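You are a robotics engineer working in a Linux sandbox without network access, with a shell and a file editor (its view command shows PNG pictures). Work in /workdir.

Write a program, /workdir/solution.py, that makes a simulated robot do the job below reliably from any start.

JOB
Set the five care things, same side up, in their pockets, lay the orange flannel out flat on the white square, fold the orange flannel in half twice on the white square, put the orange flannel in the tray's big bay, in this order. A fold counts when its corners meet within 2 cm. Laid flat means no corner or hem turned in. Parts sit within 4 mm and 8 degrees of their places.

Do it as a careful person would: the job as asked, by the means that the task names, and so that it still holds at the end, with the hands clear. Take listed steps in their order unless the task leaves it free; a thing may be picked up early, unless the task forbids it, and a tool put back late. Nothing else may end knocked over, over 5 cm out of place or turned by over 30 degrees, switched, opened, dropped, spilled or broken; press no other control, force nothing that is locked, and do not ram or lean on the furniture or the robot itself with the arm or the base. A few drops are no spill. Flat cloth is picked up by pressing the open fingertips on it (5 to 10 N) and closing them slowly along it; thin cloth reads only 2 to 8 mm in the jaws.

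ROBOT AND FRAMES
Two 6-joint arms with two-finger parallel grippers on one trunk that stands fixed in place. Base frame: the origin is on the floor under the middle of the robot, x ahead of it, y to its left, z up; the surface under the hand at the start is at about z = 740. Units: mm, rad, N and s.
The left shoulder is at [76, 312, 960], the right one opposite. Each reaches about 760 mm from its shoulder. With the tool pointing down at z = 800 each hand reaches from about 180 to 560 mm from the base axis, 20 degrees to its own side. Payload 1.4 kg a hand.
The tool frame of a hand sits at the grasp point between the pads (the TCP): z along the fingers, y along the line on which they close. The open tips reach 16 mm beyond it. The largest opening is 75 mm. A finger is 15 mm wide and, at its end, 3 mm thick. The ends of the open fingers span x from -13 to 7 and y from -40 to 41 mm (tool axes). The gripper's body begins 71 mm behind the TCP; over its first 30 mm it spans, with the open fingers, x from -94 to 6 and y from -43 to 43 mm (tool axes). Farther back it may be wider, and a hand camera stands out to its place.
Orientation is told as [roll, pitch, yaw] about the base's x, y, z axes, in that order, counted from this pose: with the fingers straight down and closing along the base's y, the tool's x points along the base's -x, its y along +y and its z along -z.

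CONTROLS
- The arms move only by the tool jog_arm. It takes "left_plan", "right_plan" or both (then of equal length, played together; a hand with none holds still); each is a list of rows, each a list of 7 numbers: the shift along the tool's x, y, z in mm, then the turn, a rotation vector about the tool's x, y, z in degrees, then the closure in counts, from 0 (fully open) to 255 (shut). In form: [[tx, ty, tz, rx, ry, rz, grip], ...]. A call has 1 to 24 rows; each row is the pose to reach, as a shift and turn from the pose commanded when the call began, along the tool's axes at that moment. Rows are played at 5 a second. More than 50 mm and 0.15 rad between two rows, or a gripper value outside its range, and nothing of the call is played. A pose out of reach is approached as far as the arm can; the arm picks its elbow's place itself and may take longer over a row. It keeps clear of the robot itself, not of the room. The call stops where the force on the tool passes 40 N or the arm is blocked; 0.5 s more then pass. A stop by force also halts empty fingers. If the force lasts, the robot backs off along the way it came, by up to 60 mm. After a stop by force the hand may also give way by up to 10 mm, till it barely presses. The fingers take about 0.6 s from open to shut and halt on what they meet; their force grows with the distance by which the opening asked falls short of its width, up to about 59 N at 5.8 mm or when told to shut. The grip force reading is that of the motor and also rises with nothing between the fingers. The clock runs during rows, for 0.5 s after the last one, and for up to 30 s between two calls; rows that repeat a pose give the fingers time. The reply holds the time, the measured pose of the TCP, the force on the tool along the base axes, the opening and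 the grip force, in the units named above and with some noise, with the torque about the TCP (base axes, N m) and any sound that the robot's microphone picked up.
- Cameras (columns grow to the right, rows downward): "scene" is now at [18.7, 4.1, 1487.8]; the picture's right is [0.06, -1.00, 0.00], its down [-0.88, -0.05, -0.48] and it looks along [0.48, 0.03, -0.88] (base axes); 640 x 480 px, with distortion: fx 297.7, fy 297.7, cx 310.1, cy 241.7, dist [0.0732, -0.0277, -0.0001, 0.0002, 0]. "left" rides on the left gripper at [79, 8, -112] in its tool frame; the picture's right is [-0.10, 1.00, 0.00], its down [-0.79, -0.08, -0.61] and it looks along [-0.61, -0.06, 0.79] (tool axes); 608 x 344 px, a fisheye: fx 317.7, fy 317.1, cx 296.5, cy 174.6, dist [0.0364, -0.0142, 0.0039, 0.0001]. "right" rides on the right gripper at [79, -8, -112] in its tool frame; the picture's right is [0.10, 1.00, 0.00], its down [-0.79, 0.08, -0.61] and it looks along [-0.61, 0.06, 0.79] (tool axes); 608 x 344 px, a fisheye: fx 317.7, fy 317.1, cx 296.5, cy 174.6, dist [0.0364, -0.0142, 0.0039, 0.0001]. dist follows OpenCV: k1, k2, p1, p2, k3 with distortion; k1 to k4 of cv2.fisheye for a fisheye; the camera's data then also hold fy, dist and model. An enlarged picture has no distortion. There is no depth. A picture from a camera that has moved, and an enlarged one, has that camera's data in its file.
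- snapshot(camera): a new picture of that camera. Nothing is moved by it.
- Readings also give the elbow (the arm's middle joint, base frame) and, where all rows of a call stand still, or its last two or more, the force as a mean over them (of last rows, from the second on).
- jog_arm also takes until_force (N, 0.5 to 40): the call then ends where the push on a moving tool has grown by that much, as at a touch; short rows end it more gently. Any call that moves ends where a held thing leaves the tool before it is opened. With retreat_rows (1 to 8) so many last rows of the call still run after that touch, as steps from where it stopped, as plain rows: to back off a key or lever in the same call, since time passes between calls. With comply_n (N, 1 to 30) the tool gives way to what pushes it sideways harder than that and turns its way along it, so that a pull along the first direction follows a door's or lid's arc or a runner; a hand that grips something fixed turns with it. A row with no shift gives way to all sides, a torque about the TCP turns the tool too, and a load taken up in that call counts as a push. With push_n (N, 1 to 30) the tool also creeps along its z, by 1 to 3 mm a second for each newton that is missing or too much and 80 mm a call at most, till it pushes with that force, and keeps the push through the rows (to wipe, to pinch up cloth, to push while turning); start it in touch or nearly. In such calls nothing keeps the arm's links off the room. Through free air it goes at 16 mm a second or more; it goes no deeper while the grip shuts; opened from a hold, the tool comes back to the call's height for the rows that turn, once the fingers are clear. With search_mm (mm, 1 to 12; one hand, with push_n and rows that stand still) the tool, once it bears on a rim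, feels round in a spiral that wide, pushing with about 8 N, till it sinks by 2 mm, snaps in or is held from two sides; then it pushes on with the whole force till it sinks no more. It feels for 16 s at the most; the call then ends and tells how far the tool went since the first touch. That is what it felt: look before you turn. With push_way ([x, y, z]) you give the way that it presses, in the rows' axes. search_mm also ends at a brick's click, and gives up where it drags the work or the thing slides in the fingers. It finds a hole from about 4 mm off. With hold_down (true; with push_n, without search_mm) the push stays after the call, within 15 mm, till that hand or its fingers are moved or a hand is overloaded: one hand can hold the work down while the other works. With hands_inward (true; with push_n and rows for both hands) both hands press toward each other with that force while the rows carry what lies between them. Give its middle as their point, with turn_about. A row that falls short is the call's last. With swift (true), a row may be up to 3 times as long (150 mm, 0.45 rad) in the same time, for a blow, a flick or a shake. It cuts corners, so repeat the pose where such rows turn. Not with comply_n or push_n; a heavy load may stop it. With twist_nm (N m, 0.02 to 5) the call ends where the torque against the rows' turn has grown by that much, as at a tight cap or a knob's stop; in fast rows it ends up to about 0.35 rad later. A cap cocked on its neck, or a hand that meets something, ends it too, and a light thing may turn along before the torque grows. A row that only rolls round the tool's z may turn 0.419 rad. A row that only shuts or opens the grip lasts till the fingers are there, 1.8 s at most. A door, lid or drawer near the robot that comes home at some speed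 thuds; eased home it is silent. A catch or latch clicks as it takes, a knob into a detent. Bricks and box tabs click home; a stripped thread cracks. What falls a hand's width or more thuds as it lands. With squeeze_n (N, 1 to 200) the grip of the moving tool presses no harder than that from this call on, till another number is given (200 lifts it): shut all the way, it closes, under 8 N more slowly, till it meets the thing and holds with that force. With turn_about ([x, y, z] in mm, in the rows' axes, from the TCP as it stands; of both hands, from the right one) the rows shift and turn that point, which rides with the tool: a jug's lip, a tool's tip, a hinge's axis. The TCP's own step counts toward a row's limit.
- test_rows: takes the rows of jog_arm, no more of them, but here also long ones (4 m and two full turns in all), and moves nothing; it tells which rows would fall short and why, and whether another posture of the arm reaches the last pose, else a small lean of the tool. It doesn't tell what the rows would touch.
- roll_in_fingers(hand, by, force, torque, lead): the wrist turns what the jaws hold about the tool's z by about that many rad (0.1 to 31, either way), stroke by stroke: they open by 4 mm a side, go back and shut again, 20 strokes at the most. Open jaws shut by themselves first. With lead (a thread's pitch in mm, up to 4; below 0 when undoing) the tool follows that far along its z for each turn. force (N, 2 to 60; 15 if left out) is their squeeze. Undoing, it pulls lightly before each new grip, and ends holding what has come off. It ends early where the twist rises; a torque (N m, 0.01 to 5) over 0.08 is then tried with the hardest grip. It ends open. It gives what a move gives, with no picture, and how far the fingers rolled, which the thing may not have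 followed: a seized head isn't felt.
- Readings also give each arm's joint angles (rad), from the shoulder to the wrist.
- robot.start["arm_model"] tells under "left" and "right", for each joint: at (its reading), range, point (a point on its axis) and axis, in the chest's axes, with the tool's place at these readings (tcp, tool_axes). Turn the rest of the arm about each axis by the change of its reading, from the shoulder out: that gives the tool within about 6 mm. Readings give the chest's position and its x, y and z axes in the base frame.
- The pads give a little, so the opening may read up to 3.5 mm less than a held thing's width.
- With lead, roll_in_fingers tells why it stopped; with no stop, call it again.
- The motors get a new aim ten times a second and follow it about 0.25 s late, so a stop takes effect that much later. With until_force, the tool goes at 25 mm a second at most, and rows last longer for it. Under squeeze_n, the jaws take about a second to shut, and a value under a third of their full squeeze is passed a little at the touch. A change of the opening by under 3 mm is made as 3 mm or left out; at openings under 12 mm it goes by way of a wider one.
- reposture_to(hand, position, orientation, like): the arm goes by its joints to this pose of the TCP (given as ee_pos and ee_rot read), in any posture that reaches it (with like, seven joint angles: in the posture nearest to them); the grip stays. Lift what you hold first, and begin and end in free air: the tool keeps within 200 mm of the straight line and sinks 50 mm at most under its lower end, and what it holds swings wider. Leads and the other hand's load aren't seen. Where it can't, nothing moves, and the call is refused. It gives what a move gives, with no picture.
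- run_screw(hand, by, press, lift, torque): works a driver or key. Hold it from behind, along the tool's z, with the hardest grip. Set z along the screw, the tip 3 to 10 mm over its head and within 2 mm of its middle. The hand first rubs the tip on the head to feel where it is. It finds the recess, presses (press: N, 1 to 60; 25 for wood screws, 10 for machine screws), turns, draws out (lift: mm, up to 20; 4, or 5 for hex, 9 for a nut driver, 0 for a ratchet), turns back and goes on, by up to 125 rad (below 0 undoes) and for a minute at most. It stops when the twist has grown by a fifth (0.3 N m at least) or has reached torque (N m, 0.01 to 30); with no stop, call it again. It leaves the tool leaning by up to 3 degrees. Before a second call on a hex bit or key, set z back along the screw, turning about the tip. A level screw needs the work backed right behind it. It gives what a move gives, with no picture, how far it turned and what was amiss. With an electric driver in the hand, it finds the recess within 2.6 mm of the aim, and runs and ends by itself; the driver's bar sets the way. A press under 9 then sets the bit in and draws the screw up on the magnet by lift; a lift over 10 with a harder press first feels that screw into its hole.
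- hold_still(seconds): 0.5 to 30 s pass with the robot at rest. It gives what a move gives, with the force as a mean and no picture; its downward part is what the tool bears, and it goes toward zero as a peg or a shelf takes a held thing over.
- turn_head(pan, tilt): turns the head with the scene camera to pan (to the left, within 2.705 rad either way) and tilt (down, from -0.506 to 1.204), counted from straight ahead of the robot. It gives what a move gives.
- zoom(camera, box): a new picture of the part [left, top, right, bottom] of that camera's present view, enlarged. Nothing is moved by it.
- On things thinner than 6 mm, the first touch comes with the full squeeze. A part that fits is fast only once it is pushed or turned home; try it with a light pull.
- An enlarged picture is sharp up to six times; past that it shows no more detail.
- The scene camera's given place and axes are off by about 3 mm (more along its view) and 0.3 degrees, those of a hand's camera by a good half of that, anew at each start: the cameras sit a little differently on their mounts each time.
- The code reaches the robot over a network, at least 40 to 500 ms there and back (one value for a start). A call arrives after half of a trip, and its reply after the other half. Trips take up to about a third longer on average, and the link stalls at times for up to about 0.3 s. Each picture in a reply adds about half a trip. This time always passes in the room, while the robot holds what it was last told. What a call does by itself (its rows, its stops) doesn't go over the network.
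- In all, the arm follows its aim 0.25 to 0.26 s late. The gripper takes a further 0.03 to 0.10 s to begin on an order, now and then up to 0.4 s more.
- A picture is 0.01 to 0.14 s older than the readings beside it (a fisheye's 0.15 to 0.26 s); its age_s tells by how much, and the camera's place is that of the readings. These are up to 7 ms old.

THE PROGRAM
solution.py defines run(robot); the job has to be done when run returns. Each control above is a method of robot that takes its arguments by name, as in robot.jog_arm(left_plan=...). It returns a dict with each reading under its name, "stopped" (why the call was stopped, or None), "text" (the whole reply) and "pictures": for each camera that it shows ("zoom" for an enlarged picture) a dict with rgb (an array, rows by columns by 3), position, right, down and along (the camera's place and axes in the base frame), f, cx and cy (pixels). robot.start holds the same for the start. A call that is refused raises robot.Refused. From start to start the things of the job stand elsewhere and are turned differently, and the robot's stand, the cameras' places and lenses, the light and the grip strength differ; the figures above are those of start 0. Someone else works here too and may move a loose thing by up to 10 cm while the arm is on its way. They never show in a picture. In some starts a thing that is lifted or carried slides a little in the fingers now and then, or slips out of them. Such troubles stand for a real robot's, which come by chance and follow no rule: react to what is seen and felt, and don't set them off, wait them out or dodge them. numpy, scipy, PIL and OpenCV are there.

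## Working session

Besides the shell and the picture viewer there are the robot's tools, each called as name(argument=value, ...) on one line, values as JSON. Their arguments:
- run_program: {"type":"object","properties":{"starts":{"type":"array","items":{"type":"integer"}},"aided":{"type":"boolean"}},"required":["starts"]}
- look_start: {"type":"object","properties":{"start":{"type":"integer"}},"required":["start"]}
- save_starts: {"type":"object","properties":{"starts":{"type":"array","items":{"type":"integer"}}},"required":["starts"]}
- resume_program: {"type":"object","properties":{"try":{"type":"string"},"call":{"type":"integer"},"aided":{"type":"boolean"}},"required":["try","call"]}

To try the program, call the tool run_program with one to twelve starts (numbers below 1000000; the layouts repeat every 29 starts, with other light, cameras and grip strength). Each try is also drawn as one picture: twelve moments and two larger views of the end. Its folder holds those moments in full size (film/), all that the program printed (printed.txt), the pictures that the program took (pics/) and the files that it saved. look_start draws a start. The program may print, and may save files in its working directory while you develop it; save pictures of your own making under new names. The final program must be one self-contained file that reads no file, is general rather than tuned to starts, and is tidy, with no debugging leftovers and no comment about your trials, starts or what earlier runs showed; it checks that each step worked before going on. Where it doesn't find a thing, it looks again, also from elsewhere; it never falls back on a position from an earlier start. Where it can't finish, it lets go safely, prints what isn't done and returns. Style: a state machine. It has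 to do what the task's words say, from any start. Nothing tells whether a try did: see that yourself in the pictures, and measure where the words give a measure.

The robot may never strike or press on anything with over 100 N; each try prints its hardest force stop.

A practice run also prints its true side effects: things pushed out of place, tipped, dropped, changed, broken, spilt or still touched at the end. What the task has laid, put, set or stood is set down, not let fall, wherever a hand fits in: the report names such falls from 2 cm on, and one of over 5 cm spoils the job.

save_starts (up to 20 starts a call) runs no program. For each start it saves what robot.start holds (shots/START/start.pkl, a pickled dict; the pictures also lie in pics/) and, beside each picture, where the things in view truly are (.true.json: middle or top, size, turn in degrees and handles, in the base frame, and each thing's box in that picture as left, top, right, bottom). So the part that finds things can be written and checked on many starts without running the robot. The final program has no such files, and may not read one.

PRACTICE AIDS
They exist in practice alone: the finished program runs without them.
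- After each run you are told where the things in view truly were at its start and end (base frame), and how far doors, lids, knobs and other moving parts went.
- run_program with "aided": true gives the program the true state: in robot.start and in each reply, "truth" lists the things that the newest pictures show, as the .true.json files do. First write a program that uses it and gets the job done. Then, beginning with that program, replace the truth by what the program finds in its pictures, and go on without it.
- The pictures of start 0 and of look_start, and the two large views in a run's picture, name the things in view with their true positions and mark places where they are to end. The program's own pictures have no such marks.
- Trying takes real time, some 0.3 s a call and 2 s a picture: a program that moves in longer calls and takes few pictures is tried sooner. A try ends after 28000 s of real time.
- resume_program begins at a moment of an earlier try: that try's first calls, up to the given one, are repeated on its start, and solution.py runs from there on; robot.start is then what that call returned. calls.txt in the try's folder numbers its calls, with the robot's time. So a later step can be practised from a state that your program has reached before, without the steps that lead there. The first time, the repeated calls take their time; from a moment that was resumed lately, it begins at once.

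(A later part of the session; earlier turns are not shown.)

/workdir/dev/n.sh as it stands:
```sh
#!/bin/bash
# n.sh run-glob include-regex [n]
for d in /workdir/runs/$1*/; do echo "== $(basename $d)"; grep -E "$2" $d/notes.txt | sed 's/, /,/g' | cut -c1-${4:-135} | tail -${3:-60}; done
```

```bash
cd /workdir && dev/n.sh 046_start15 'LEG|DRAG|TROUBLE|CANNOT' 60 170; echo; dev/n.sh 046_start21 'LEG|DRAG|TROUBLE|CANNOT' 60 170
```

```text
== 046_start15
[37] LEG crepe eraser right 0.0 1 None [371.97,-280.11] [310.0,30.0] 0.28
[56] DRAG None False right [482.83,-257.62,769.0] [0.0,0.0,-1.0] [-150.49,-1.72,0.0] [483.83,-257.61]
[66] LEG crepe eraser right 0.54 1 (133,69.4) [312.2,25.42] [631.95,-189.99] 1.73
[103] LEG wax tin left 0.62 0 None [665.86,297.59] [340.0,60.0] 2.33
[125] LEG wax tin right 0.24 0 (66,-69) [344.11,61.98] [565.52,-328.63] 0.56
[173] TROUBLE the wax tin does not go into its pocket
[187] LEG wax tin right 0.24 0 (66,-69) [346.92,59.78] [565.59,-328.63] 0.56
[190] TROUBLE the wax tin is not where it was
[196] LEG wax tin right 0.24 0 (66,-69) [346.92,59.78] [565.59,-328.63] 1.28
[205] TROUBLE the wax tin is not in the jaws
[213] LEG wax tin right 0.24 0 (66,-69) [445.64,-106.4] [565.59,-328.62] 0.66
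[240] LEG wax tin right 0.36 0 (66,69) [590.63,-447.82] [564.89,-190.6] 0.99
[261] DRAG None False right [358.54,-259.26,769.0] [0.0,0.0,-1.0] [-80.5,-0.74,0.0] [429.54,-258.6]
[271] DRAG None False right [310.09,-259.71,769.0] [0.0,0.0,-1.0] [-45.5,-0.18,0.0] [416.09,-259.29]
[281] DRAG None False right [300.47,-258.91,768.53] [-0.12,0.0,-0.99] [-45.53,0.05,0.0] [404.58,-259.02]
[291] LEG welt brush left 0.24 0 None [531.74,440.42] [310.0,90.0] 2.22
[311] LEG welt brush right 0.12 0 (133,-37.4) [310.97,93.07] [555.6,-297.46] 0.9
[338] LEG welt brush right 0.0 0 (133,-37.4) [552.0,-300.82] [555.62,-297.39] 1.49
[400] TROUBLE the right hand does not reach [ 555. -294.  801.]
[413] LEG cream jar left 0.0 0 None [395.81,448.39] [310.0,60.0] 1.01
[433] LEG cream jar right 0.0 0 (66,0) [312.71,65.17] [488.85,-259.93] 0.03
[457] DRAG None False right [430.12,-259.62,768.58] [0.46,-0.0,-0.89] [210.88,-0.93,0.0] [624.16,-260.48]
[468] DRAG None False right [430.15,-259.6,768.58] [0.46,-0.0,-0.89] [210.85,-1.03,0.0] [624.16,-260.55]
[480] DRAG None False right [430.2,-259.59,768.58] [0.46,-0.0,-0.89] [210.8,-1.04,0.0] [624.16,-260.55]
[491] DRAG None False right [430.25,-259.58,768.58] [0.46,-0.0,-0.89] [210.75,-1.04,0.0] [624.16,-260.55]
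[502] DRAG None False right [430.3,-259.58,768.58] [0.46,-0.0,-0.89] [210.7,-1.04,0.0] [624.16,-260.54]
[513] DRAG None False right [430.34,-259.57,768.58] [0.46,-0.0,-0.89] [210.66,-1.04,0.0] [624.16,-260.53]
[524] DRAG None False right [430.41,-259.57,768.58] [0.46,-0.0,-0.89] [210.59,-1.04,0.0] [624.16,-260.53]
[535] DRAG None False right [430.46,-259.57,768.58] [0.46,-0.0,-0.89] [210.53,-1.05,0.0] [624.16,-260.54]
[546] DRAG None False right [430.52,-259.56,768.58] [0.46,-0.0,-0.89] [210.48,-1.05,0.0] [624.16,-260.52]

== 046_start21
[37] DRAG None False right [435.26,-202.41,769.0] [0.0,0.0,-1.0] [-113.46,-21.63,0.0] [470.63,-195.67]
[47] LEG crepe eraser right 0.54 1 (133,69.4) [401.24,-411.48] [601.67,-101.68] 1.56
[56] TROUBLE the crepe eraser is not in the jaws
[64] LEG crepe eraser right 0.54 1 (133,69.4) [405.33,-409.25] [601.62,-101.59] 1.56
[126] LEG wax tin right 0.24 0 (66,-69) [300.41,-422.46] [560.92,-252.83] 0.48
[151] LEG wax tin left 0.54 0 None [623.34,490.35] [310.0,60.0] 2.16
[173] LEG wax tin right 0.24 0 (66,69) [312.53,58.23] [536.75,-117.0] 0.65
[198] DRAG None False right [346.89,-220.81,768.53] [-0.12,-0.02,-0.99] [-79.28,-14.11,0.0] [414.92,-208.7]
[208] DRAG None False right [295.6,-229.85,767.83] [-0.23,-0.04,-0.97] [-44.91,-7.9,0.0] [396.34,-212.14]
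[218] LEG welt brush left 0.0 0 None [396.44,362.72] [280.0,60.0] 2.06
[238] LEG welt brush right 0.0 0 (133,-37.4) [278.44,60.26] [547.21,-223.96] 0.77
[265] LEG welt brush right 0.0 0 (133,-37.4) [541.89,-225.26] [547.2,-223.86] 1.18
[292] LEG cream jar left 0.24 0 None [566.2,332.81] [310.0,30.0] 1.09
[313] LEG cream jar right 0.0 0 (66,0) [310.31,30.42] [474.83,-198.39] 0.0
[337] DRAG None False right [418.81,-208.03,769.03] [0.35,0.06,-0.94] [173.75,29.98,0.0] [574.34,-181.19]
[348] DRAG None False right [418.98,-208.1,769.03] [0.35,0.06,-0.94] [173.6,29.93,0.0] [574.36,-181.31]
[360] DRAG None False right [419.04,-208.1,769.03] [0.35,0.06,-0.94] [173.54,29.92,0.0] [574.36,-181.32]
[371] DRAG None False right [419.25,-208.1,769.03] [0.35,0.06,-0.94] [173.33,29.94,0.0] [574.36,-181.3]
[382] DRAG None False right [419.39,-208.1,769.03] [0.35,0.06,-0.94] [173.19,29.95,0.0] [574.36,-181.3]
[393] DRAG None False right [419.47,-208.1,769.03] [0.35,0.06,-0.94] [173.11,29.96,0.0] [574.36,-181.29]
[404] DRAG None False right [419.58,-208.1,769.03] [0.35,0.06,-0.94] [173.0,29.96,0.0] [574.36,-181.29]
[415] DRAG None False right [419.76,-208.11,769.03] [0.35,0.06,-0.94] [172.82,29.93,0.0] [574.36,-181.33]
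[426] DRAG None False right [419.88,-208.09,769.03] [0.35,0.06,-0.94] [172.7,29.96,0.0] [574.36,-181.29]
[437] DRAG None False right [419.99,-208.1,769.03] [0.35,0.06,-0.94] [172.6,29.95,0.0] [574.36,-181.31]
[448] DRAG None False right [420.08,-208.1,769.03] [0.35,0.06,-0.94] [172.51,29.94,0.0] [574.36,-181.32]
[459] DRAG None False right [420.17,-208.09,769.03] [0.35,0.06,-0.94] [172.42,29.94,0.0] [574.36,-181.31]
[470] DRAG None False right [420.27,-208.09,769.03] [0.35,0.06,-0.94] [172.32,29.94,0.0] [574.36,-181.31]
```

```bash
cd /workdir && cat src/g_plan.py
```

```text
PAD = np.array([1.5, 0.0, 9.0])
PLATFORM_EDGE, PLATFORM_TOP = 160.0, 895.0
HAND_BODY = np.array([[x, y, z] for x in (-94, -40, 13) for y in (-60, -30, 0, 30, 60) for z in (-68, -100)]
                     + [[x, y, z] for x in (60, 102) for y in (-28, 0, 28) for z in (-95, -135)]
                     + [[x, y, z] for x in (-85, -5) for y in (-40, 40) for z in (-130, -170)], float)
FINGER_SKIN = np.array([[x, y, z] for z, back, thick in ((16, -2, 3), (8, -8, 4), (0, -14, 5), (-12, -22, 9),
                                                        (-25, -31, 14), (-45, -46, 20))
                        for x in (6.5, (6.5 + back) / 2, back) for y in (0, thick)], float)


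def hand_points(opening):
    finger = FINGER_SKIN + [0, opening / 2, 0]
    return np.vstack([finger, finger * [1, -1, 1], HAND_BODY])


class Thing:
    """One care thing: its kind, its pose, the pocket that it sits in, if any, and whether it was well seen."""

    def __init__(self, kind, T, pocket=None, sure=False):
        self.kind, self.T, self.pocket, self.sure = kind, T, pocket, sure

    def covers(self, point, margin=0.0):
        return plan_distance(apply(inverse(self.T), point), self.kind.size, self.kind.corner) < margin


class Table:
    """What is known to lie on the table."""

    def __init__(self, tray, square):
        self.tray, self.square, self.things = tray, square, []
        self.cloth, self.bay_empty, self.mishaps = None, True, []

    def pocket_pose(self, pocket):
        return self.tray @ pose(np.eye(3), [*pocket, POCKET_FLOOR])

    def free_pockets(self, kind):
        return [p for p in kind.pockets if all(thing.pocket != p for thing in self.things)]

    def move_tray(self, tray):
        for thing in self.things:
            thing.T = tray @ inverse(self.tray) @ thing.T if thing.pocket else thing.T
        self.tray = tray

    def on_tray(self, point):
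        return plan_distance(apply(inverse(self.tray), point), TRAY_SIZE, 8) < 0

    def solids(self, points, skip):
        """For each solid on the table but the skipped ones: how far the points are beside it, and its top."""
        blocks = [(thing.T, thing.kind.size, thing.kind.corner) for thing in self.things if thing not in skip]
        for T, size, corner in blocks + ([] if self.cloth is None or "cloth" in skip else [(*self.cloth, 0.0)]):
            yield plan_distance((points - T[:3, 3]) @ rot_z(yaw_of(T)), size, corner), T[2, 3] + size[2]
        if "tray" not in skip:
            local = apply(inverse(self.tray), points)
            outside = plan_distance(local, TRAY_SIZE, 8)
            yield np.maximum(outside, -plan_distance(local - BAY_CENTRE, BAY_SIZE, 0)), TABLE + TRAY_TOP
            yield outside, TABLE + BAY_FLOOR
        yield points[..., 0] - PLATFORM_EDGE, PLATFORM_TOP

    def clearance(self, points, *skip):
        """How far the nearest of the points is from the table and all solids."""
        gaps = [np.maximum(beside, points[:, 2] - top).min() for beside, top in self.solids(points, skip)]
        return min(points[:, 2].min() - TABLE, *gaps)

    def room(self, points, *skip):
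        """How far the nearest of the points is, sideways, from all solids."""
        return min(beside.min() for beside, _ in self.solids(points, skip))

    def lifts(self, points, margin, *skip):
        """By how much each set of points has to be raised to clear everything by the margin."""
        lifts = [np.where(beside < margin + 4, top - points[..., 2], -np.inf).max(-1)
                 for beside, top in self.solids(points, skip)]
        return np.max(lifts + [TABLE - points[..., 2].min(-1)], 0) + margin


class Grasp:
    """A way to hold a thing: the jaws close across one of its two level axes and are tilted about it."""

    TILTS = (0.0, 0.12, -0.12, 0.24, -0.24, 0.36, -0.36, 0.46, 0.54, 0.62, 0.7, 0.77, 0.84)
    SPARE_TO_TAKE, SPARE_TO_LEAVE, BACK = 21.0, 9.0, 45.0

    def __init__(self, kind, across, tilt, height=None, turns=(0.0, math.pi)):
        self.kind, self.across, self.tilt, self.turns = kind, across, tilt, np.array(turns)
        self.width, self.height = kind.size[across], height or kind.grip
        self.key = (id(kind), across, tilt, self.height, turns)

    @classmethod
    def pairs(cls, kind, after):
        """The grasps to take a thing with, each with the same hold as it is when the thing is left.
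        One that lies on its side is set upright by tilting the jaws through a right angle."""
        if after is not kind:
            return [(cls(kind, 0, sense * tilt, turns=(turn,)), cls(after, kind.across, sense * (tilt - math.pi / 2), after.height / 2))
                    for sense, turn in ((1, math.pi), (-1, 0.0)) for tilt in (0.72, 0.785, 0.85)]
        sides = (0, 1) if kind is ERASER else (0,)
        return [(grasp, grasp) for grasp in (cls(kind, across, tilt) for tilt in cls.TILTS for across in sides)]

    def headings(self, arm, T):
        if self.kind.round:
            return arm.bearing(T[:3, 3]) + np.radians([0, 20, -20, 45, -45, 70, -70, 90, -90])
        return yaw_of(T) + (1 - self.across) * math.pi / 2 + self.turns

    def tool(self, T, heading, back=0.0, rise=0.0):
        R = tool_axes(heading, self.tilt)
        return pose(R, apply(T, [0, 0, self.height]) + UP * rise - R @ (PAD + [0, 0, back]))

    def cost(self, table, arm, thing, T, heading, leaving):
        """How awkward it is to take or leave the thing at the pose T; None if it can't be done."""
        tool, on_tray = self.tool(T, heading), table.on_tray(T[:3, 3])
        q = arm.easy_joints(tool, 0.75 if on_tray and leaving else 0.55)
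        away = self.tool(T, heading, self.BACK, 10)
        if q is None or any(arm.easy_joints(goal, 0.5) is None for goal in (away, shifted(tool, UP * 45))):
            return None
        points = hand_points(self.width + (self.SPARE_TO_LEAVE if leaving else self.SPARE_TO_TAKE))
        gap = min(table.clearance(apply(goal, points), thing) for goal in (shifted(tool, UP * 9 * on_tray), away))
        if gap < 3:
            return None
        roll = wrap(heading - arm.bearing(T[:3, 3]))
        mishaps = sum(1.5 if abs(wrap(heading - way)) < 0.2 else 0.7
                      for place, way in table.mishaps if way is not None and np.linalg.norm(place - T[:2, 3]) < 20)
        return mishaps + 0.15 * roll ** 2 + (8 if on_tray else 3) * max(0, 1.15 - q[2]) ** 2 + (max(0, 12 - gap) / 7) ** 2


class Leg:
    """One arm takes a thing and leaves it: in a pocket, or on the table for the next leg."""

    def __init__(self, cost, arm, thing, grasps, headings, goal, pocket):
        self.cost, self.arm, self.thing, self.grasps = cost, arm, thing, grasps
        self.headings, self.goal, self.pocket = headings, goal, pocket


class Drag:
    """Fingertips move a thing or the tray along the table: from behind it, or pressed on its top."""

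    def __init__(self, arm, tool, shift, opening):
        self.arm, self.tool, self.shift, self.opening = arm, tool, shift, opening
        self.thing, self.outcome, self.on_top = None, None, False


def pushed(T, size, contact, shift):
    """The poses that a block goes through while a fingertip that sticks to a point of it makes the shift."""
    poses, steps = [], math.ceil(np.linalg.norm(shift) / 15)
    for _ in range(steps):
        lever = np.cross(UP, T[:3, :3] @ contact) / math.sqrt(size[:2] @ size[:2] / 15)
        slide = np.linalg.solve(np.eye(3) + np.outer(lever, lever), shift / steps)
        T = nudged(T, [*slide, 0, 0, lever @ slide / math.sqrt(size[:2] @ size[:2] / 15)])
        poses.append(T)
    return poses


class Planner:
    """Finds the easiest ways to get things into their pockets."""

    RELAY_COST, AWKWARD, HARD_TO_TAKE = 1.0, 2.2, 4.2

    def __init__(self, table, arms):
        self.table, self.arms, self.known = table, arms, {}

    def berth(self, arm, thing, grasp, T, leaving):
        """The cost and the hand's heading of the best way to take or leave a thing at the pose, or None."""
        key = (arm.side, id(thing), grasp.key, T.tobytes(), leaving)
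            near = np.linalg.norm(T[:2, 3] - arm.kin.foot) < 545 + 230 * abs(grasp.tilt)
            options = [(grasp.cost(self.table, arm, thing, T, heading, leaving), heading)
                       for heading in (grasp.headings(arm, T) if near else [])]
            self.known[key] = min((option for option in options if option[0] is not None), default=None)

    def ease(self, thing, T, leaving):
        """The least cost of taking or leaving a thing at a pose."""
        options = [(self.berth(arm, thing, grasp, T, leaving), grasp)
                   for arm in self.arms for grasp, _ in Grasp.pairs(thing.kind, thing.kind)]
        return min((berth[0] + 4 * grasp.tilt ** 2 for berth, grasp in options if berth), default=math.inf)

    def leg(self, thing, start, goal, after, pocket=None):
        best = None
        for arm in self.arms:
            for grasps in Grasp.pairs(thing.kind, after):
                cost = 0.2 * grasps[0].across + grasps[0].tilt ** 2 * (4 if pocket else 1.5)
                take = (best is None or cost < best.cost) and self.berth(arm, thing, grasps[0], start, False)
                leave = take and self.berth(arm, thing, grasps[1], goal, True)
                if leave and (best is None or cost + take[0] + leave[0] < best.cost):
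                    best = Leg(cost + take[0] + leave[0], arm, thing, grasps, (take[1], leave[1]), goal, pocket)
        return best

    def nearest_arm(self, T):
        return min(self.arms, key=lambda arm: np.linalg.norm(T[:2, 3] - arm.kin.foot))

    def free_poses(self, thing, kind, arms, turns):
        """Free places on the table that suit the arms, the handiest first."""
        places = []
        for x, y, z in ground_grid((250, -480), (620, 481), TABLE, 30.0).reshape(-1, 3):
            strain = sum((max(0, abs(np.linalg.norm([x, y] - arm.kin.foot) - 390) - 60) / 100) ** 2 for arm in arms)
            bearing = np.mean([arm.bearing((x, y)) for arm in arms])
            for rank, turn in enumerate(turns if strain < 6 else ()):
                T = flat_pose(x, y, bearing + math.pi / 2 + turn)
                room = self.table.room(apply(T, kind.hull), thing)
                if room > 18:
                    detour = np.linalg.norm(T[:2, 3] - thing.T[:2, 3]) / 2000
                    places.append((strain + (max(0, 55 - room) / 30) ** 2 + 0.05 * rank + detour, len(places), T))
        places = [T for _, _, T in sorted(places)]
        return places[:4] + places[4:60:5] + places[60:300:21]

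    def two_legs(self, thing, places, after, goal, goal_kind, pocket):
        firsts = []
        for T in places:
            first = self.leg(thing, thing.T, T, after)
            second = first and self.leg(thing, T, T if goal is None else goal, goal_kind, pocket)
            if second:
                first.cost += second.cost + self.RELAY_COST
                firsts.append(first)
                if len(firsts) == 3:
                    break
        return firsts

    def to_pocket(self, thing):
        """The first leg of the easiest way into a free pocket, with the cost of the whole way; or None."""
        legs, kind = [], thing.kind
        for pocket in self.table.free_pockets(kind):
            goal = self.table.pocket_pose(pocket)
            direct = self.leg(thing, thing.T, goal, kind, pocket)
            legs += [direct] if direct else []
            least = self.ease(thing, goal, True) + self.RELAY_COST
            if least < min((leg.cost for leg in legs), default=math.inf):
                arms = [self.nearest_arm(thing.T), self.nearest_arm(goal)]
                places = self.free_poses(thing, kind, arms, (0.0,) if kind.round else (0.0, 0.5, -0.5))
                legs += self.two_legs(thing, places, kind, goal, kind, pocket)
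        return min(legs, key=lambda leg: leg.cost, default=None)

    def set_upright(self, thing):
        """The leg that rights a thing that lies on its side, or that turns it so that it can be righted."""
        kind, arms = thing.kind, [self.nearest_arm(thing.T)]
        quarter = math.pi / 2
        for T in self.free_poses(thing, kind.upright, arms, (0.0,) if kind.upright.round else (0.0, quarter)):
            leg = self.leg(thing, thing.T, T, kind.upright)
            if leg:
                return leg
        places = self.free_poses(thing, kind, arms, (0.0, quarter, -quarter))
        return min(self.two_legs(thing, places, kind, None, kind.upright, None), key=lambda leg: leg.cost, default=None)

    def sweeps(self, arm, tool, shift, opening, *skip):
        """Whether the arm can take its fingertips along the shift without the hand meeting anything else."""
        if any(arm.easy_joints(shifted(tool, move), 0.42) is None for move in (0, UP * 30, shift, shift + UP * 30)):
            return False
        points = apply(tool, hand_points(opening))
        return self.table.clearance(np.vstack([points + shift * s for s in np.linspace(0, 1, 6)]), *skip) > 2

    def drag_thing(self, thing, contact, shift):
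        """The plainest way to move a thing by the contact point: from behind, or pressing on its top or far edge."""
        postures = [(0.0, tilt, 0.0) for tilt in np.arange(0, 0.85, 0.12)]
        postures += [(side * math.pi / 2, 0.0, -side * lean) for side in (1, -1) for lean in np.arange(0, 1.15, 0.14)]
        arm, on_top = self.nearest_arm(thing.T), contact[2] > thing.kind.height - 5
        for roll, tilt, lean in sorted(postures, key=lambda p: abs(p[0]) / 2 + p[1] + abs(p[2])):
            R, opening = tool_axes(arm.bearing(thing.T[:3, 3]) + roll, tilt, lean), 4.0 if roll or on_top else 18.0
            for gap in (0,) if on_top else (12, 20, 28, 36):
                tool, way = pose(R, apply(thing.T, contact) - unit(shift) * gap - R @ TIP), shift + unit(shift) * gap
                if on_top or self.table.clearance(apply(tool, hand_points(opening))) > 7:
                    if self.sweeps(arm, tool, way, opening, thing):
                        drag = Drag(arm, tool, way, opening)
                        drag.thing, drag.on_top = thing, on_top
                        return drag
                    break
        return None

    def draw_nearer(self, thing):
        """A drag that brings a thing to where it is easier to take, or turns it so; or None."""
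        kind, arm, options = thing.kind, self.nearest_arm(thing.T), []
        for turn in np.radians([0, 25, -25, 50, -50, 75, -75]):
            way = -rot_z(arm.bearing(thing.T[:3, 3]) + turn)[:, 0]
            contacts, back = [(np.array([0, 0, kind.height]), 4.0)] * (kind is TIN), -way @ thing.T[:3, :3]
            for along in (0, 40, -40) if kind is BRUSH else (0,):
                line = [0, along, 10] + np.arange(70.0)[:, None] * back
                side = line[(plan_distance(line, kind.size, kind.corner) > 0).argmax()]
                contacts += [(side, 0.2 + 0.3 * abs(turn)), (side + back * 12 + UP * (kind.height - 14), 2 + abs(turn))]
            for contact, cost in contacts:
                for i, T in enumerate(pushed(thing.T, kind.size, contact, way * (45 if kind is BRUSH else 135))):
                    if self.table.room(apply(T, kind.hull), thing) < min(12, 4 * i + 3):
                        break
                    if i % 3 == 2:
                        ease = min(self.ease(thing, T, False), 9) + np.linalg.norm(T[:2, 3] - arm.kin.foot) / 500
                        options.append((cost + ease + i / 8, len(options), contact, way * 15 * (i + 1), T))
        drags = ((self.drag_thing(thing, contact, shift), outcome) for _, _, contact, shift, outcome in sorted(options))
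        failed = sum(np.linalg.norm(place - thing.T[:2, 3]) < 20 for place, way in self.table.mishaps if way is None)
        drags = list(itertools.islice((pair for pair in drags if pair[0]), 3 * failed + 1))
        if not drags or failed > 3:
            return None
        drag, drag.outcome = drags[-1]
        return drag

    def tray_can_go(self, shift):
        outline = apply(self.table.tray, box_edges(0, 0, 0, *TRAY_SIZE, 0, step=12).points)
        seated = [thing for thing in self.table.things if self.table.on_tray(thing.T[:3, 3])]
        at_first = self.table.room(outline, "tray", *seated)
        sweep = np.vstack([outline + shift * s for s in np.linspace(0.2, 1, 9)])
        return self.table.room(sweep, "tray", *seated) > min(10, at_first - 1)

    def tray_drag(self, push):
        """A drag that pushes the tray by one of its walls with the fingers spread; push: along one of its axes."""
        tray, way = self.table.tray, unit(push)
        if not self.tray_can_go(tray[:3, :3] @ push):
            return None
        outside = TRAY_BALANCE * abs(way[1]) - way * [*TRAY_SIZE, 0] / 2
        inside = BAY_CENTRE + [50 * abs(way[1]), 0, 0] + way * [*BAY_SIZE, 0] / 2
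        seated = [thing for thing in self.table.things if thing.pocket]
        for tilt in (0, 0.12, -0.12, 0.24, -0.24, 0.36, -0.36, 0.48, 0.6, 0.72):
            for arm, wall, gap in itertools.product(self.arms, [outside] + [inside] * self.table.bay_empty, (14, 22, 30)):
                point = apply(tray, wall - way * gap + UP * 13)
                bearing = arm.bearing(point)
                tool = tips_at(point, bearing + wrap(yaw_of(tray) + math.pi / 2 * abs(way[1]) - bearing, math.pi), tilt)
                points = apply(inverse(tray) @ tool, hand_points(70.0))
                spare = ((wall - points[points[:, 2] < TRAY_TOP + 2]) @ way).min()
                shift = tray[:3, :3] @ (push + way * spare)
                if self.table.clearance(apply(tray, points)) > 6 and self.sweeps(arm, tool, shift, 70.0, "tray", *seated):
                    drag = Drag(arm, tool, shift, 70.0)
                    drag.outcome = tray @ pose(np.eye(3), push)
                    return drag
        return None

    def with_tray_moved(self, shift):
        table = copy.copy(self.table)
        table.things = [copy.copy(thing) if thing.pocket else thing for thing in table.things]
        table.move_tray(shifted(table.tray, shift))
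        return Planner(table, self.arms)

    def draw_tray(self, thing):
        """The shortest drag of the tray that makes one of the thing's pockets easy to reach, or None."""
        for length, way in itertools.product(range(35, 211, 35), ([-1, 0, 0], [1, 0, 0], [0, -1, 0], [0, 1, 0])):
            shift = self.table.tray[:3, :3] @ way * length
            for pocket in self.table.free_pockets(thing.kind) if shift[0] < 0 and self.tray_can_go(shift) else ():
                ease = self.with_tray_moved(shift).ease(thing, shifted(self.table.pocket_pose(pocket), shift), True)
                drag = ease < self.AWKWARD - 0.7 and self.tray_drag(np.array(way) * length)
                if drag:
                    return drag
        return None

    def tray_back(self, shift):
        """A drag that takes the tray on by the larger part of the shift, or by the other part; or None."""
        parts = sorted(np.diag(shift @ self.table.tray[:3, :3]), key=np.linalg.norm, reverse=True)
        drags = (self.tray_drag(part) for part in parts if np.linalg.norm(part) > 14)
        return next((drag for drag in drags if drag), None)

    def next_step(self, things):
        """A leg or a drag that brings one of the things on, the earlier ones first; or None."""
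        awkward = []
        for thing in things:
            pockets = map(self.table.pocket_pose, self.table.free_pockets(thing.kind))
            if self.ease(thing, thing.T, False) > self.HARD_TO_TAKE:
                step = self.draw_nearer(thing)
            elif thing.kind.upright is not thing.kind:
                step = self.set_upright(thing)
            elif min(self.ease(thing, pocket, True) for pocket in pockets) > self.AWKWARD:
                step = self.draw_tray(thing)
            else:
                step = self.to_pocket(thing)
            if step:
                return step
            awkward.append(thing)
        steps = (self.set_upright(thing) if thing.kind.upright is not thing.kind
                 else self.to_pocket(thing) or self.out_of_the_way(thing) for thing in awkward)
        return next((step for step in steps if step), None)

    def out_of_the_way(self, thing):
        """A leg that clears the table between the tray and the robot of a thing whose pocket is out of reach."""
        def in_the_way(T):
            return abs(T[1, 3] - self.table.tray[1, 3]) < 270
        if in_the_way(thing.T):
            for T in self.free_poses(thing, thing.kind, self.arms, (0.0,)):
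                leg = not in_the_way(T) and self.leg(thing, thing.T, T, thing.kind)
                if leg:
                    return leg
        return None
```

```bash
cd /workdir && cat src/i_hands.py; sed -n 455,470p runs/046_start15/calls.txt | cut -c1-260
```

```text
class Hands:
    """Moves of the two arms over the table, and what they learn from their own cameras."""

    TRAVEL = 85.0

    def __init__(self, link, table):
        self.link, self.table = link, table
        self.left, self.right = self.arms = [Arm(link, "left"), Arm(link, "right")]

    @staticmethod
    def parking(arm):
        return pose(tool_axes(arm.sign * 0.6), [225, arm.sign * 565, TABLE + 215])

    @staticmethod
    def lowest(arm, T):
        return apply(T, hand_points(arm.opening))[:, 2].min() - TABLE

    def raised(self, arm, T, height):
        """The pose lifted till no part of the hand is below the height, and drawn in if that is out of reach."""
        lift = UP * max(0.0, height - self.lowest(arm, T))
        inward = unit([*(arm.kin.foot - T[:2, 3]), 0])
        for draw in (0, 15, 30, 50, 80, 120):
            for pitch in (0, 0.15, 0.3, 0.5):
                goal = nudged(T, [*(lift + inward * draw), *(np.cross(UP, inward) * pitch)])
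                if arm.easy_joints(goal, 0.4) is not None:
                    return goal
        return T

    def way_to(self, arm, goal, height=TRAVEL):
        """Poses that lead the empty hand up, across and down to the goal."""
        here = arm.tool
        first, last = self.raised(arm, here, height), self.raised(arm, goal, height)
        a, b = arm.need_joints(first), arm.need_joints(last)
        across = [arm.true_pose(a + (b - a) * s) for s in np.linspace(0, 1, 2 + int(np.abs(b - a).max() / 0.3))[1:-1]]
        return [first] + [self.raised(arm, T, height) for T in across] + [last, goal]

    def travel(self, goals, rest=0, height=TRAVEL):
        """Take one empty hand, or both, to their goals."""
        plans = {}
        for arm, goal in goals.items():
            *way, end = self.way_to(arm, goal, height)
            path = arm.path(way, 45)
            plans[arm] = (arm.poses(path + arm.path([end], 20, after=path[-1])), None)
        stopped = play(self.link, {arm: (poses + poses[-1:] * rest, None) for arm, (poses, _) in plans.items()})
        if stopped:
            raise Trouble(stopped)

    def park(self, *arms):
        goals = {arm: self.parking(arm) for arm in arms or self.arms
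                 if np.linalg.norm(arm.tool[:3, 3] - self.parking(arm)[:3, 3]) > 40}
        if goals:
            self.travel(goals, 1)
        for arm in goals:
            if arm.adrift:
                note('adrift', arm.read()[:3, 3] - arm.aim[:3, 3], np.degrees(rotvec(arm.read()[:3, :3] @ arm.aim[:3, :3].T)))  #D
                arm.renew_aim()
                note('renewed', arm.read()[:3, 3] - arm.aim[:3, 3], np.degrees(rotvec(arm.read()[:3, :3] @ arm.aim[:3, :3].T)), self.link.last['time_s'])  #D

    @staticmethod
    def back_off(arm, length):
        """Draw the fingers back along themselves, and a little up."""
        arm.play([shifted(arm.aim, (UP * 10 - arm.aim[:3, 2] * length) * s) for s in np.linspace(0.25, 1, 4)])

    def together(self, ways, step, rest=0, **options):
        """Move the hands through their goals in step with each other; gives the reason for a stop, if any."""
        count = max(math.ceil(len(arm.path(way, step)) / len(way)) for arm, way in ways.items())
        plans = {arm: arm.poses(arm.path(way, step, count)) for arm, way in ways.items()}
        return play(self.link, {arm: (poses + poses[-1:] * rest, None) for arm, poses in plans.items()}, **options)

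    def press(self, tools, force):
        """Take the hands to just over these poses and press their fingertips down. Gives the options that keep the push."""
        self.travel({arm: shifted(tool, UP * 12) for arm, tool in tools.items()}, 3)
        options = dict(push_n=force, push_way=unit(np.mean([arm.down() for arm in tools], 0)).round(4).tolist())
        aims = {arm: shifted(arm.aim, (tool[:3, 3] - arm.tool[:3, 3]) * [0.8, 0.8, 0]) for arm, tool in tools.items()}
        stopped = play(self.link, {arm: ([aim] * 8, None) for arm, aim in aims.items()}, **options)
        note('pressed', stopped, *[(arm.tip - apply(tool, TIP), arm.force) for arm, tool in tools.items()])  #D
        if stopped:
            raise Trouble(stopped)
        return options

    def draw(self, drags, force):
        """Press with the fingertips of one hand or of both, draw them along the table and lift them."""
        for drag in drags:
            drag.arm.grip = counts(drag.opening)
        options = self.press({drag.arm: drag.tool for drag in drags}, force)
        ends = {drag.arm: shifted(drag.tool, drag.shift + UP * (drag.arm.tool[2, 3] - drag.tool[2, 3])) for drag in drags}
        stopped = self.together({arm: [end] for arm, end in ends.items()}, 8, 3, **options)
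        note('drawn', stopped, *[(arm.tool[:3, 3] - end[:3, 3], arm.force) for arm, end in ends.items()])  #D
        self.lift_off(ends, 55)

    def lift_off(self, arms, height):
        """End a push by going straight up."""
        rises = [*np.arange(8, height, 12), height, height]
        stopped = play(self.link, {arm: ([shifted(arm.aim, UP * rise) for rise in rises], None) for arm in arms})
        for arm in arms:
            arm.allow_for_creep()
        return stopped

    def shove(self, drag):
        """Lower the fingertips behind something, push it along the table and take them away."""
        arm, above = drag.arm, shifted(drag.tool, UP * 30)
        arm.grip = counts(drag.opening)
        self.travel({arm: above})
        arm.settle(above, drag.tool, 3.0, 2)
        view = arm.picture()
        if drag.thing is None:
            self.sight_tray(arm, view)
        elif fit_thing(view, drag.thing.kind, drag.thing.T, (6, 6, 4, 0.02, 0.02, 0.15), 7.0)[1] < 0.3:
            raise Trouble(f"the {drag.thing.kind.name} is not where it was")
        arm.glide(above, drag.tool, until_force=8)
        note('behind', arm.tool[:3, 3] - drag.tool[:3, 3], self.link.last['stopped'])  #D
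        if arm.tool[2, 3] - drag.tool[2, 3] < 7:
            arm.move(shifted(drag.tool, drag.shift), step=8, rest=3, lead=arm.offset, until_force=18)
        note('shoved', arm.tool[:3, 3] - drag.tool[:3, 3] - drag.shift, self.link.last['stopped'], arm.force)  #D
        back = -unit(drag.shift) * 9
        arm.play([shifted(arm.aim, back + UP * h) for h in (0, 0, 12, 30)])

    def sight_tray(self, arm, view):
        camera = self.sight(arm, view, Edges())
        if camera is None:
            raise Trouble("the tray is not where it was")
        return camera

    def sight(self, arm, view, tape=TAPE, rough=False):
        """Measure the camera's pose against the tray and the square, and learn from it.
        Gives the measured pose, or None if too little of them was matched."""
        table = self.table
        hidden = hide_things(view, table.things, 12 if rough else 5)
        hidden |= cloth_mask(view, 4)

        def model(_, camera):
            return tape.moved(table.square) + tray_edges(table.tray, camera).moved(table.tray)

        def camera(x):
            return nudged(view.T, x, view.tool[:3, 3])

        spread = np.array([8, 8, 8, 0.06, 0.06, 0.06]) * (1 if rough else 0.4)
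        reaches = (20, 16, 12) * rough + (10, 7, 5, 4, 3, 2, 1.5, 1, 1)
        x, info, share, count = fit_edges([(view, model, hidden)], lambda x, _: (np.eye(4), camera(x)), np.zeros(6),
                                          lambda x: x / spread, reaches)
        note('sight', arm.side, x[:3], np.degrees(x[3:]), share, count)  #D
        if share < (0.55 if len(tape) else 0.4) or count < 60:
            return None
        measured = camera(x)
        arm.learn(view, measured, info)
        arm.place(view)
        return measured

    def calibrate(self, arm):
        """Look at the tray and the square from several postures, to learn the arm's errors."""
        square, tray = self.table.square[:3, 3], self.table.tray[:3, 3]
        own, other = (square, tray) if arm is self.left else (tray, square)
        middle = (2 * square + tray) / 3 if arm is self.left else (2 * square + tray) / 3 - [60, 0, 0]
        stations = [(own, 0, 0, 170), (own, -1.0, 0, 120), (own, 1.0, 0.1, 120), (own, 0.2, 0.45, 100),
                    (middle, 0.9 * arm.sign, 0, 110), (middle, -0.5 * arm.sign, 0.3, 110), (own, -0.3, -0.1, 150),
                    (own, 0.5, 0.2, 190), (own, -0.5, 0.2, 140)]
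        for target, roll, tilt, height in stations:
            heading = arm.bearing(target) + roll
            goal = pose(tool_axes(heading, tilt), target + rot_z(heading) @ [-70 - 150 * tilt, 0, height])
            inward = unit([*(arm.kin.foot - goal[:2, 3]), 0])
            goals = [shifted(goal, inward * d) for d in range(0, 200, 25)]
            goal = next((T for T in goals if arm.comfortable(T) and T[0, 3] > 230), None)
            if goal is not None and len(arm.sightings) < 6:
                self.travel({arm: goal}, 4, 100)
                self.sight(arm, arm.picture(), rough=len(arm.sightings) < 3)
        self.park(arm)
        if len(arm.sightings) < 3:
            raise Trouble(f"the {arm.side} hand's camera does not find the tray or the square")
455 978.5 s jog_arm
456 978.8 s snapshot
457 979.2 s zoom
458 983.6 s jog_arm
459 986.2 s jog_arm
460 986.5 s snapshot
461 989.2 s jog_arm
462 991.2 s jog_arm
463 992.8 s jog_arm
464 996.9 s jog_arm
465 998.0 s reposture_to
466 998.2 s snapshot
467 998.7 s zoom
468 999.4 s zoom
469 1004.1 s jog_arm
470 1006.7 s jog_arm
```

```bash
cd /workdir && cat src/e_arm.py; cat dev/n.sh dev/log0.py
```

```text
class Trouble(Exception):
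    """A step could not be done."""


def counts(opening):
    return float(np.clip(255 * (1 - opening / 75.0), 0, 255))


TIP = np.array([3.0, 0.0, 16.0])


def tips_at(point, yaw, tilt=0.0):
    """The tool's pose with the middle between the fingertips at the point."""
    R = tool_axes(yaw, tilt)
    return pose(R, np.asarray(point, float) - R @ TIP)


class Arm:
    """One arm. Its readings are off by unknown joint and mount errors, which it learns from its
    camera; all poses given to it and by it are the corrected ones."""

    SPREAD = np.array([0.03] * 6 + [7.0] * 3 + [2.0] * 3 + [0.003] * 3)
    FRICTION = np.array([0.002, 0.006, 0.005, 0.009, 0.01, 0.01])

    def __init__(self, link, side):
        self.link, self.side = link, side
        self.sign = 1 if side == "left" else -1
        self.kin = Kinematics(link.last, side)
        self.errors = np.zeros(len(self.SPREAD))
        self.sightings = []
        self.aim = self.read()
        self.mount = inverse(self.aim) @ View(link.last["pictures"][side]).T
        self.grip = counts(self.opening)
        self.offset, self.sense, self.table_colour = np.zeros(6), np.ones(6), None
        self.adrift, self.creep = False, -UP

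    @property
    def opening(self):
        return self.link.last[self.side + "_opening"]

    @property
    def joints(self):
        return np.array(self.link.last[self.side + "_joint angles"])[self.kin.used]

    @property
    def force(self):
        last = self.link.last
        return np.array(last.get(self.side + "_mean force", last[self.side + "_contact_force"]))

    @property
    def tip(self):
        return apply(self.tool, TIP)

    def down(self):
        """The way down, in the axes of the next call's rows."""
        return (-self.aim[2, :3]).round(4).tolist()

    def read(self):
        return reading_pose(self.link.last, self.side)

    def allow_for_creep(self):
        """A push moves the commanded pose on by a length that only the readings show."""
        self.aim = shifted(self.aim, self.creep * (self.creep @ (self.read()[:3, 3] - self.aim[:3, 3])))

    def renew_aim(self):
        """Stops and pushes leave the commanded pose uncertain; a move to a pose named outright makes it known again."""
        like = np.array(self.link.last[self.side + "_joint angles"], float)
        angles = Rotation.from_matrix(self.aim[:3, :3] @ TOOL_DOWN).as_euler("xyz")
        try:
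            self.link.call("reposture_to", hand=self.side, position=self.aim[:3, 3].tolist(), orientation=angles.tolist(),
                           like=like.tolist())
        except self.link.robot.Refused as refusal:
            note('REFUSED', refusal)  #D
            return
        self.adrift = False

    def sag(self, q):
        """How the wrist gives under the gripper's weight."""
        T, points, axes = self.kin.chain(q)
        moments = (np.cross(points[5] + 40 * T[:3, 2] - points, -UP) * axes).sum(1)
        return moments * np.array([0, 0, 0, 8e-5, 4e-5, 0])

    def correction(self, q, errors, sag=None):
        sag = self.sag(q) if sag is None else sag
        return pose(np.eye(3), errors[6:9]) @ self.kin.forward(q + errors[:6] + sag) @ inverse(self.kin.forward(q))

    @property
    def tool(self):
        return self.correction(self.joints, self.errors) @ self.read()

    def true_mount(self, errors):
        return nudged(self.mount, errors[9:])

    def picture(self):
        """A picture from the hand's camera, with its best known pose and the gripper masked."""
        view = View(self.link.call("snapshot", camera=self.side)["pictures"][self.side])
        view.joints, view.read = self.joints, view.T @ inverse(self.mount)
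        view.mount = self.mount
        view.hidden = gripper_mask(view, self.opening)
        view.table = self.table_colour = table_colour(view, self.table_colour)
        self.place(view)
        return view

    def place(self, view):
        view.tool = self.correction(view.joints, self.errors) @ view.read
        view.T = view.tool @ self.true_mount(self.errors)

    def learn(self, view, camera, info):
        """Take in a measured camera pose (info: its weight, for shifts and turns about the tool)."""
        spread = np.linalg.inv(info + 1e-6 * np.eye(6)) * 2 + np.diag([0.7] * 3 + [0.002] * 3) ** 2
        weight = np.linalg.cholesky(np.linalg.inv(spread)).T
        self.sightings.append((view.joints, self.sag(view.joints), view.read, camera, view.tool[:3, 3], weight))
        self.sightings = self.sightings[:8] + self.sightings[8:][-14:]
        for _ in range(2):
            info, pull = np.diag(self.SPREAD ** -2), -self.errors / self.SPREAD ** 2
            for q, sag, read, camera, about, weight in self.sightings:
                tool = self.correction(q, self.errors, sag) @ read
                expected = tool @ self.true_mount(self.errors)
                step = camera @ inverse(expected)
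                miss = weight @ np.concatenate([apply(step, about) - about, rotvec(step[:3, :3])])
                R, lever = tool[:3, :3], about - expected[:3, 3]
                J = np.zeros((6, len(self.errors)))
                J[:, :6] = self.kin.jacobian(q + self.errors[:6])[1]
                J[:3, 6:9], J[:3, 9:12], J[3:, 12:] = np.eye(3), R, R
                J[:3, 12:] = np.cross(R.T, lever).T
                J = weight @ J
                trust = 1 / (1 + miss @ miss / 36) if len(self.sightings) > 3 else 1.0
                info += trust * J.T @ J
                pull += trust * J.T @ miss
            self.errors = self.errors + np.linalg.solve(info, pull)

    def joints_for(self, goal):
        """The joint readings at which the tool truly stands at the goal, or None."""
        q = self.kin.solve(shifted(goal, -self.errors[6:9]), 0.1)
        if q is None:
            return None
        q = q - self.errors[:6] - self.sag(q)
        return q if q[2] > 0.3 and self.kin.within(q, 0.015) else None

    def bearing(self, point):
        return math.atan2(point[1] - self.kin.foot[1], point[0] - self.kin.foot[0])

    def easy_joints(self, goal, bend=0.55):
        """The joint angles at the goal if it is in reach with room to spare in the elbow and the wrist."""
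        q = self.kin.solve(shifted(goal, -self.errors[6:9]))
        if q is None:
            return None
        q = q - self.errors[:6]
        return q if q[2] > bend and self.kin.within(q, 0.07) else None

    def comfortable(self, goal, bend=0.62):
        return self.easy_joints(goal, bend) is not None

    def least_tilt(self, points, yaw, most=0.85, least=0.0):
        """The smallest tilt about the level closing line at which the fingertips reach all the points."""
        for tilt in np.arange(least, most + 0.01, 0.05):
            if all(self.comfortable(tips_at(p, yaw, tilt)) for p in points):
                return tilt
        return None

    def aim_joints(self):
        q = self.kin.solve(self.aim, 0.1)
        return self.joints if q is None else q

    def true_pose(self, q):
        return self.correction(q, self.errors) @ self.kin.forward(q)

    def path(self, goals, step, count=None, after=None):
        """Joint readings along straight lines through the goals, about `step` mm apart."""
        q0 = self.aim_joints() if after is None else after
        p0 = self.true_pose(q0)[:3, 3]
        rows = []
        for goal in goals:
            q1 = self.need_joints(goal)
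            turns = [self.kin.forward(q0 + (q1 - q0) * s)[:3, :3] for s in np.linspace(0, 1, 5)]
            turn = 4 * max(np.linalg.norm(rotvec(a.T @ b)) for a, b in zip(turns, turns[1:]))
            n = count or max(1, math.ceil(np.linalg.norm(goal[:3, 3] - p0) / step), math.ceil(turn / min(0.13, step / 200)))
            for s in np.arange(1, n) / n:
                q = q0 + (q1 - q0) * s
                R = self.true_pose(q)[:3, :3]
                straight = self.joints_for(pose(R, p0 + (goal[:3, 3] - p0) * s))
                rows.append(q if straight is None else straight)
            rows.append(q1)
            q0, p0 = q1, goal[:3, 3]
        return rows

    def poses(self, path):
        """The poses to command for a path, split where a step would be too long for one row."""
        poses, q0, T0 = [], self.aim_joints(), self.aim
        for q in path:
            T = self.kin.forward(q)
            n = max(math.ceil(np.linalg.norm(T[:3, 3] - T0[:3, 3]) / 47),
                    math.ceil(np.linalg.norm(rotvec(T0[:3, :3].T @ T[:3, :3])) / 0.14))
            poses += [self.kin.forward(q0 + (q - q0) * i / n) for i in range(1, n)] + [T]
            q0, T0 = q, T
        return poses

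    def rows(self, poses, grips=None):
        grips = [self.grip] * len(poses) if grips is None else grips
        steps = [inverse(self.aim) @ T for T in poses]
        return [[round(float(v), 3) for v in (*D[:3, 3], *np.degrees(rotvec(D[:3, :3])), g)] for D, g in zip(steps, grips)]

    def play(self, poses, grips=None, **options):
        """Command the poses; gives the reason for a stop, if any."""
        return play(self.link, {self: (poses, grips)}, **options)

    def move(self, *goals, step=40.0, rest=0, lead=0.0, **options):
        path = self.path(goals, step, after=self.aim_joints() - lead)
        poses = self.poses([q + lead for q in path])
        return self.play(poses + poses[-1:] * rest, **options)

    def need_joints(self, goal):
        q = self.joints_for(goal)
        if q is None:
            raise Trouble(f"the {self.side} hand does not reach {np.round(goal[:3, 3])}")
        return q

    def settle(self, goal, onward, tolerance=1.0, tries=4):
        """Come to rest right on the goal, about to go on toward the pose `onward`.

        Friction holds each joint back from its command by an amount that stays the same as long as
        it moves the same way. So the arm takes a run-up, and learns by how much the command must lead."""
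        target = self.need_joints(goal)
        way = self.need_joints(between(goal, onward, 10 / np.linalg.norm(onward[:3, 3] - goal[:3, 3]))) - target
        self.sense = np.where(np.abs(way) > 0.0008, np.sign(way), self.sense)
        run_up = self.sense * np.maximum(np.abs(way) * 1.3, self.FRICTION * 2 + 0.005)
        for attempt in range(tries):
            stopped = self.play(self.poses([target + self.lead - run_up * s for s in (1, 1, 0.6, 0.3, 0.1, 0, 0, 0, 0)]))
            if stopped:
                raise Trouble(stopped)
            reached = self.kin.solve(self.read(), 0.1)
            miss = inverse(goal) @ self.tool
            note('settle', miss[:3, 3], np.degrees(rotvec(miss[:3, :3])), (self.lead * 1000).round(), ((target - reached) * 1000).round(1), self.sense)  #D
            if reached is None or np.linalg.norm(miss[:2, 3]) + 0.4 * abs(miss[2, 3]) + 50 * np.linalg.norm(rotvec(miss[:3, :3])) < tolerance:
                return
            self.offset = self.offset + np.clip(target - reached, -0.03, 0.03) * (0.9 if attempt == 0 else 0.6)

    @property
    def lead(self):
        return self.offset + self.FRICTION * self.sense

    def glide(self, start, goal, step=5.0, rest=2, **options):
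        """Go on in a straight line from where the arm has settled."""
        n = max(1, math.ceil(np.linalg.norm(goal[:3, 3] - start[:3, 3]) / step))
        path = [self.need_joints(between(start, goal, min(1, i / n))) + self.lead for i in range(1, n + 1 + rest)]
        return self.play(self.poses(path), **options)

    def set_opening(self, opening, rows=1, rest=1, **options):
        grips = list(np.linspace(self.grip, counts(opening), rows + 1)[1:]) + [counts(opening)] * rest
        return self.play([self.aim] * len(grips), grips, **options)


def play(link, plans, **options):
    """Play the poses and grips of one arm or of both together, in as many calls as it takes."""
    length = max(len(poses) for poses, _ in plans.values())
    for first in range(0, length, 24):
        rows, ends = {}, {}
        for arm, (poses, grips) in plans.items():
            take = [min(i, len(poses) - 1) for i in range(first, min(length, first + 24))]
            rows[arm.side + "_plan"] = arm.rows([poses[i] for i in take], grips and [grips[i] for i in take])
            ends[arm] = poses[take[-1]]
        reply = link.call("jog_arm", **rows, **options)
        stopped = reply["stopped"] or ("a row fell short" if "hand out of reach" in reply["text"] else None)
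        for arm, end in ends.items():
            arm.grip, arm.adrift = rows[arm.side + "_plan"][-1][6], arm.adrift or bool(stopped) or "push_n" in options
            if "push_n" in options:
                arm.creep = arm.aim[:3, :3] @ options["push_way"]
            arm.aim = arm.read() if stopped else end
            if "push_n" in options:
                arm.allow_for_creep()
        if stopped:
            return stopped
    return None


class Link:
    """The calls to the robot, and its newest readings."""

    def __init__(self, robot):
        self.robot, self.last = robot, robot.start

    def call(self, name, **arguments):
        reply = getattr(self.robot, name)(**arguments)
        if "left_ee_pos" in reply:
            self.last = reply
        return reply
#!/bin/bash
# n.sh run-glob include-regex [n]
for d in /workdir/runs/$1*/; do echo "== $(basename $d)"; grep -E "$2" $d/notes.txt | sed 's/, /,/g' | cut -c1-${4:-135} | tail -${3:-60}; done
import pickle, io
LOG=[]; NOTES=[]
_call=Link.call
def _logged(self,name,**k):
    r=_call(self,name,**k)
    rec={a:b for a,b in r.items() if a!='pictures'}
    if r.get('pictures'):
        rec['pictures']={c:{a:b for a,b in p.items() if a!='rgb'} for c,p in r['pictures'].items()}
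    LOG.append((name,k,rec))
    return r
Link.call=_logged
def note(*a):
    NOTES.append(f'[{len(LOG)}] '+' '.join(str(np.round(x,2).tolist()) if isinstance(x,(np.ndarray,np.floating,float)) else str(x) for x in a))
def dump(robot,extra=None):
    open('notes.txt','w').write('\n'.join(NOTES)+'\n')
    pickle.dump(({a:b for a,b in robot.start.items() if a!='pictures'},LOG,extra),open('log.pkl','wb'))
def guarded(body):
    def run(robot):
        try: body(robot)
        except Exception:
            import traceback; note(traceback.format_exc()); print('EXC')
        finally: dump(robot)
    return run
def truth_of(r,name):
    return [t for t in r['truth'] if name in t['name']]
def last_truth():
    for n,k,r in LOG[::-1]:
        if r.get('truth') and r.get('pictures'): return r['truth']
def true_miss(p):
    t=last_truth()
    if not t: return ''
    key=p.kind.name.split()[-1]; tray=[x for x in t if 'care tray' in x['name']]
    c=[x for x in t if key in x['name'] and 'goal' not in x['name']]
    if not c or not tray: return 'no truth'
    T=flat_pose(*tray[0]['centre'][:2],math.radians(tray[0]['yaw']))
    m=min((apply(inverse(T),x['centre'])-[*p.leg.pocket,POCKET_FLOOR+p.kind.height/2] for x in c),key=np.linalg.norm)
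    return 'TRUE '+str(m.round(1))
```

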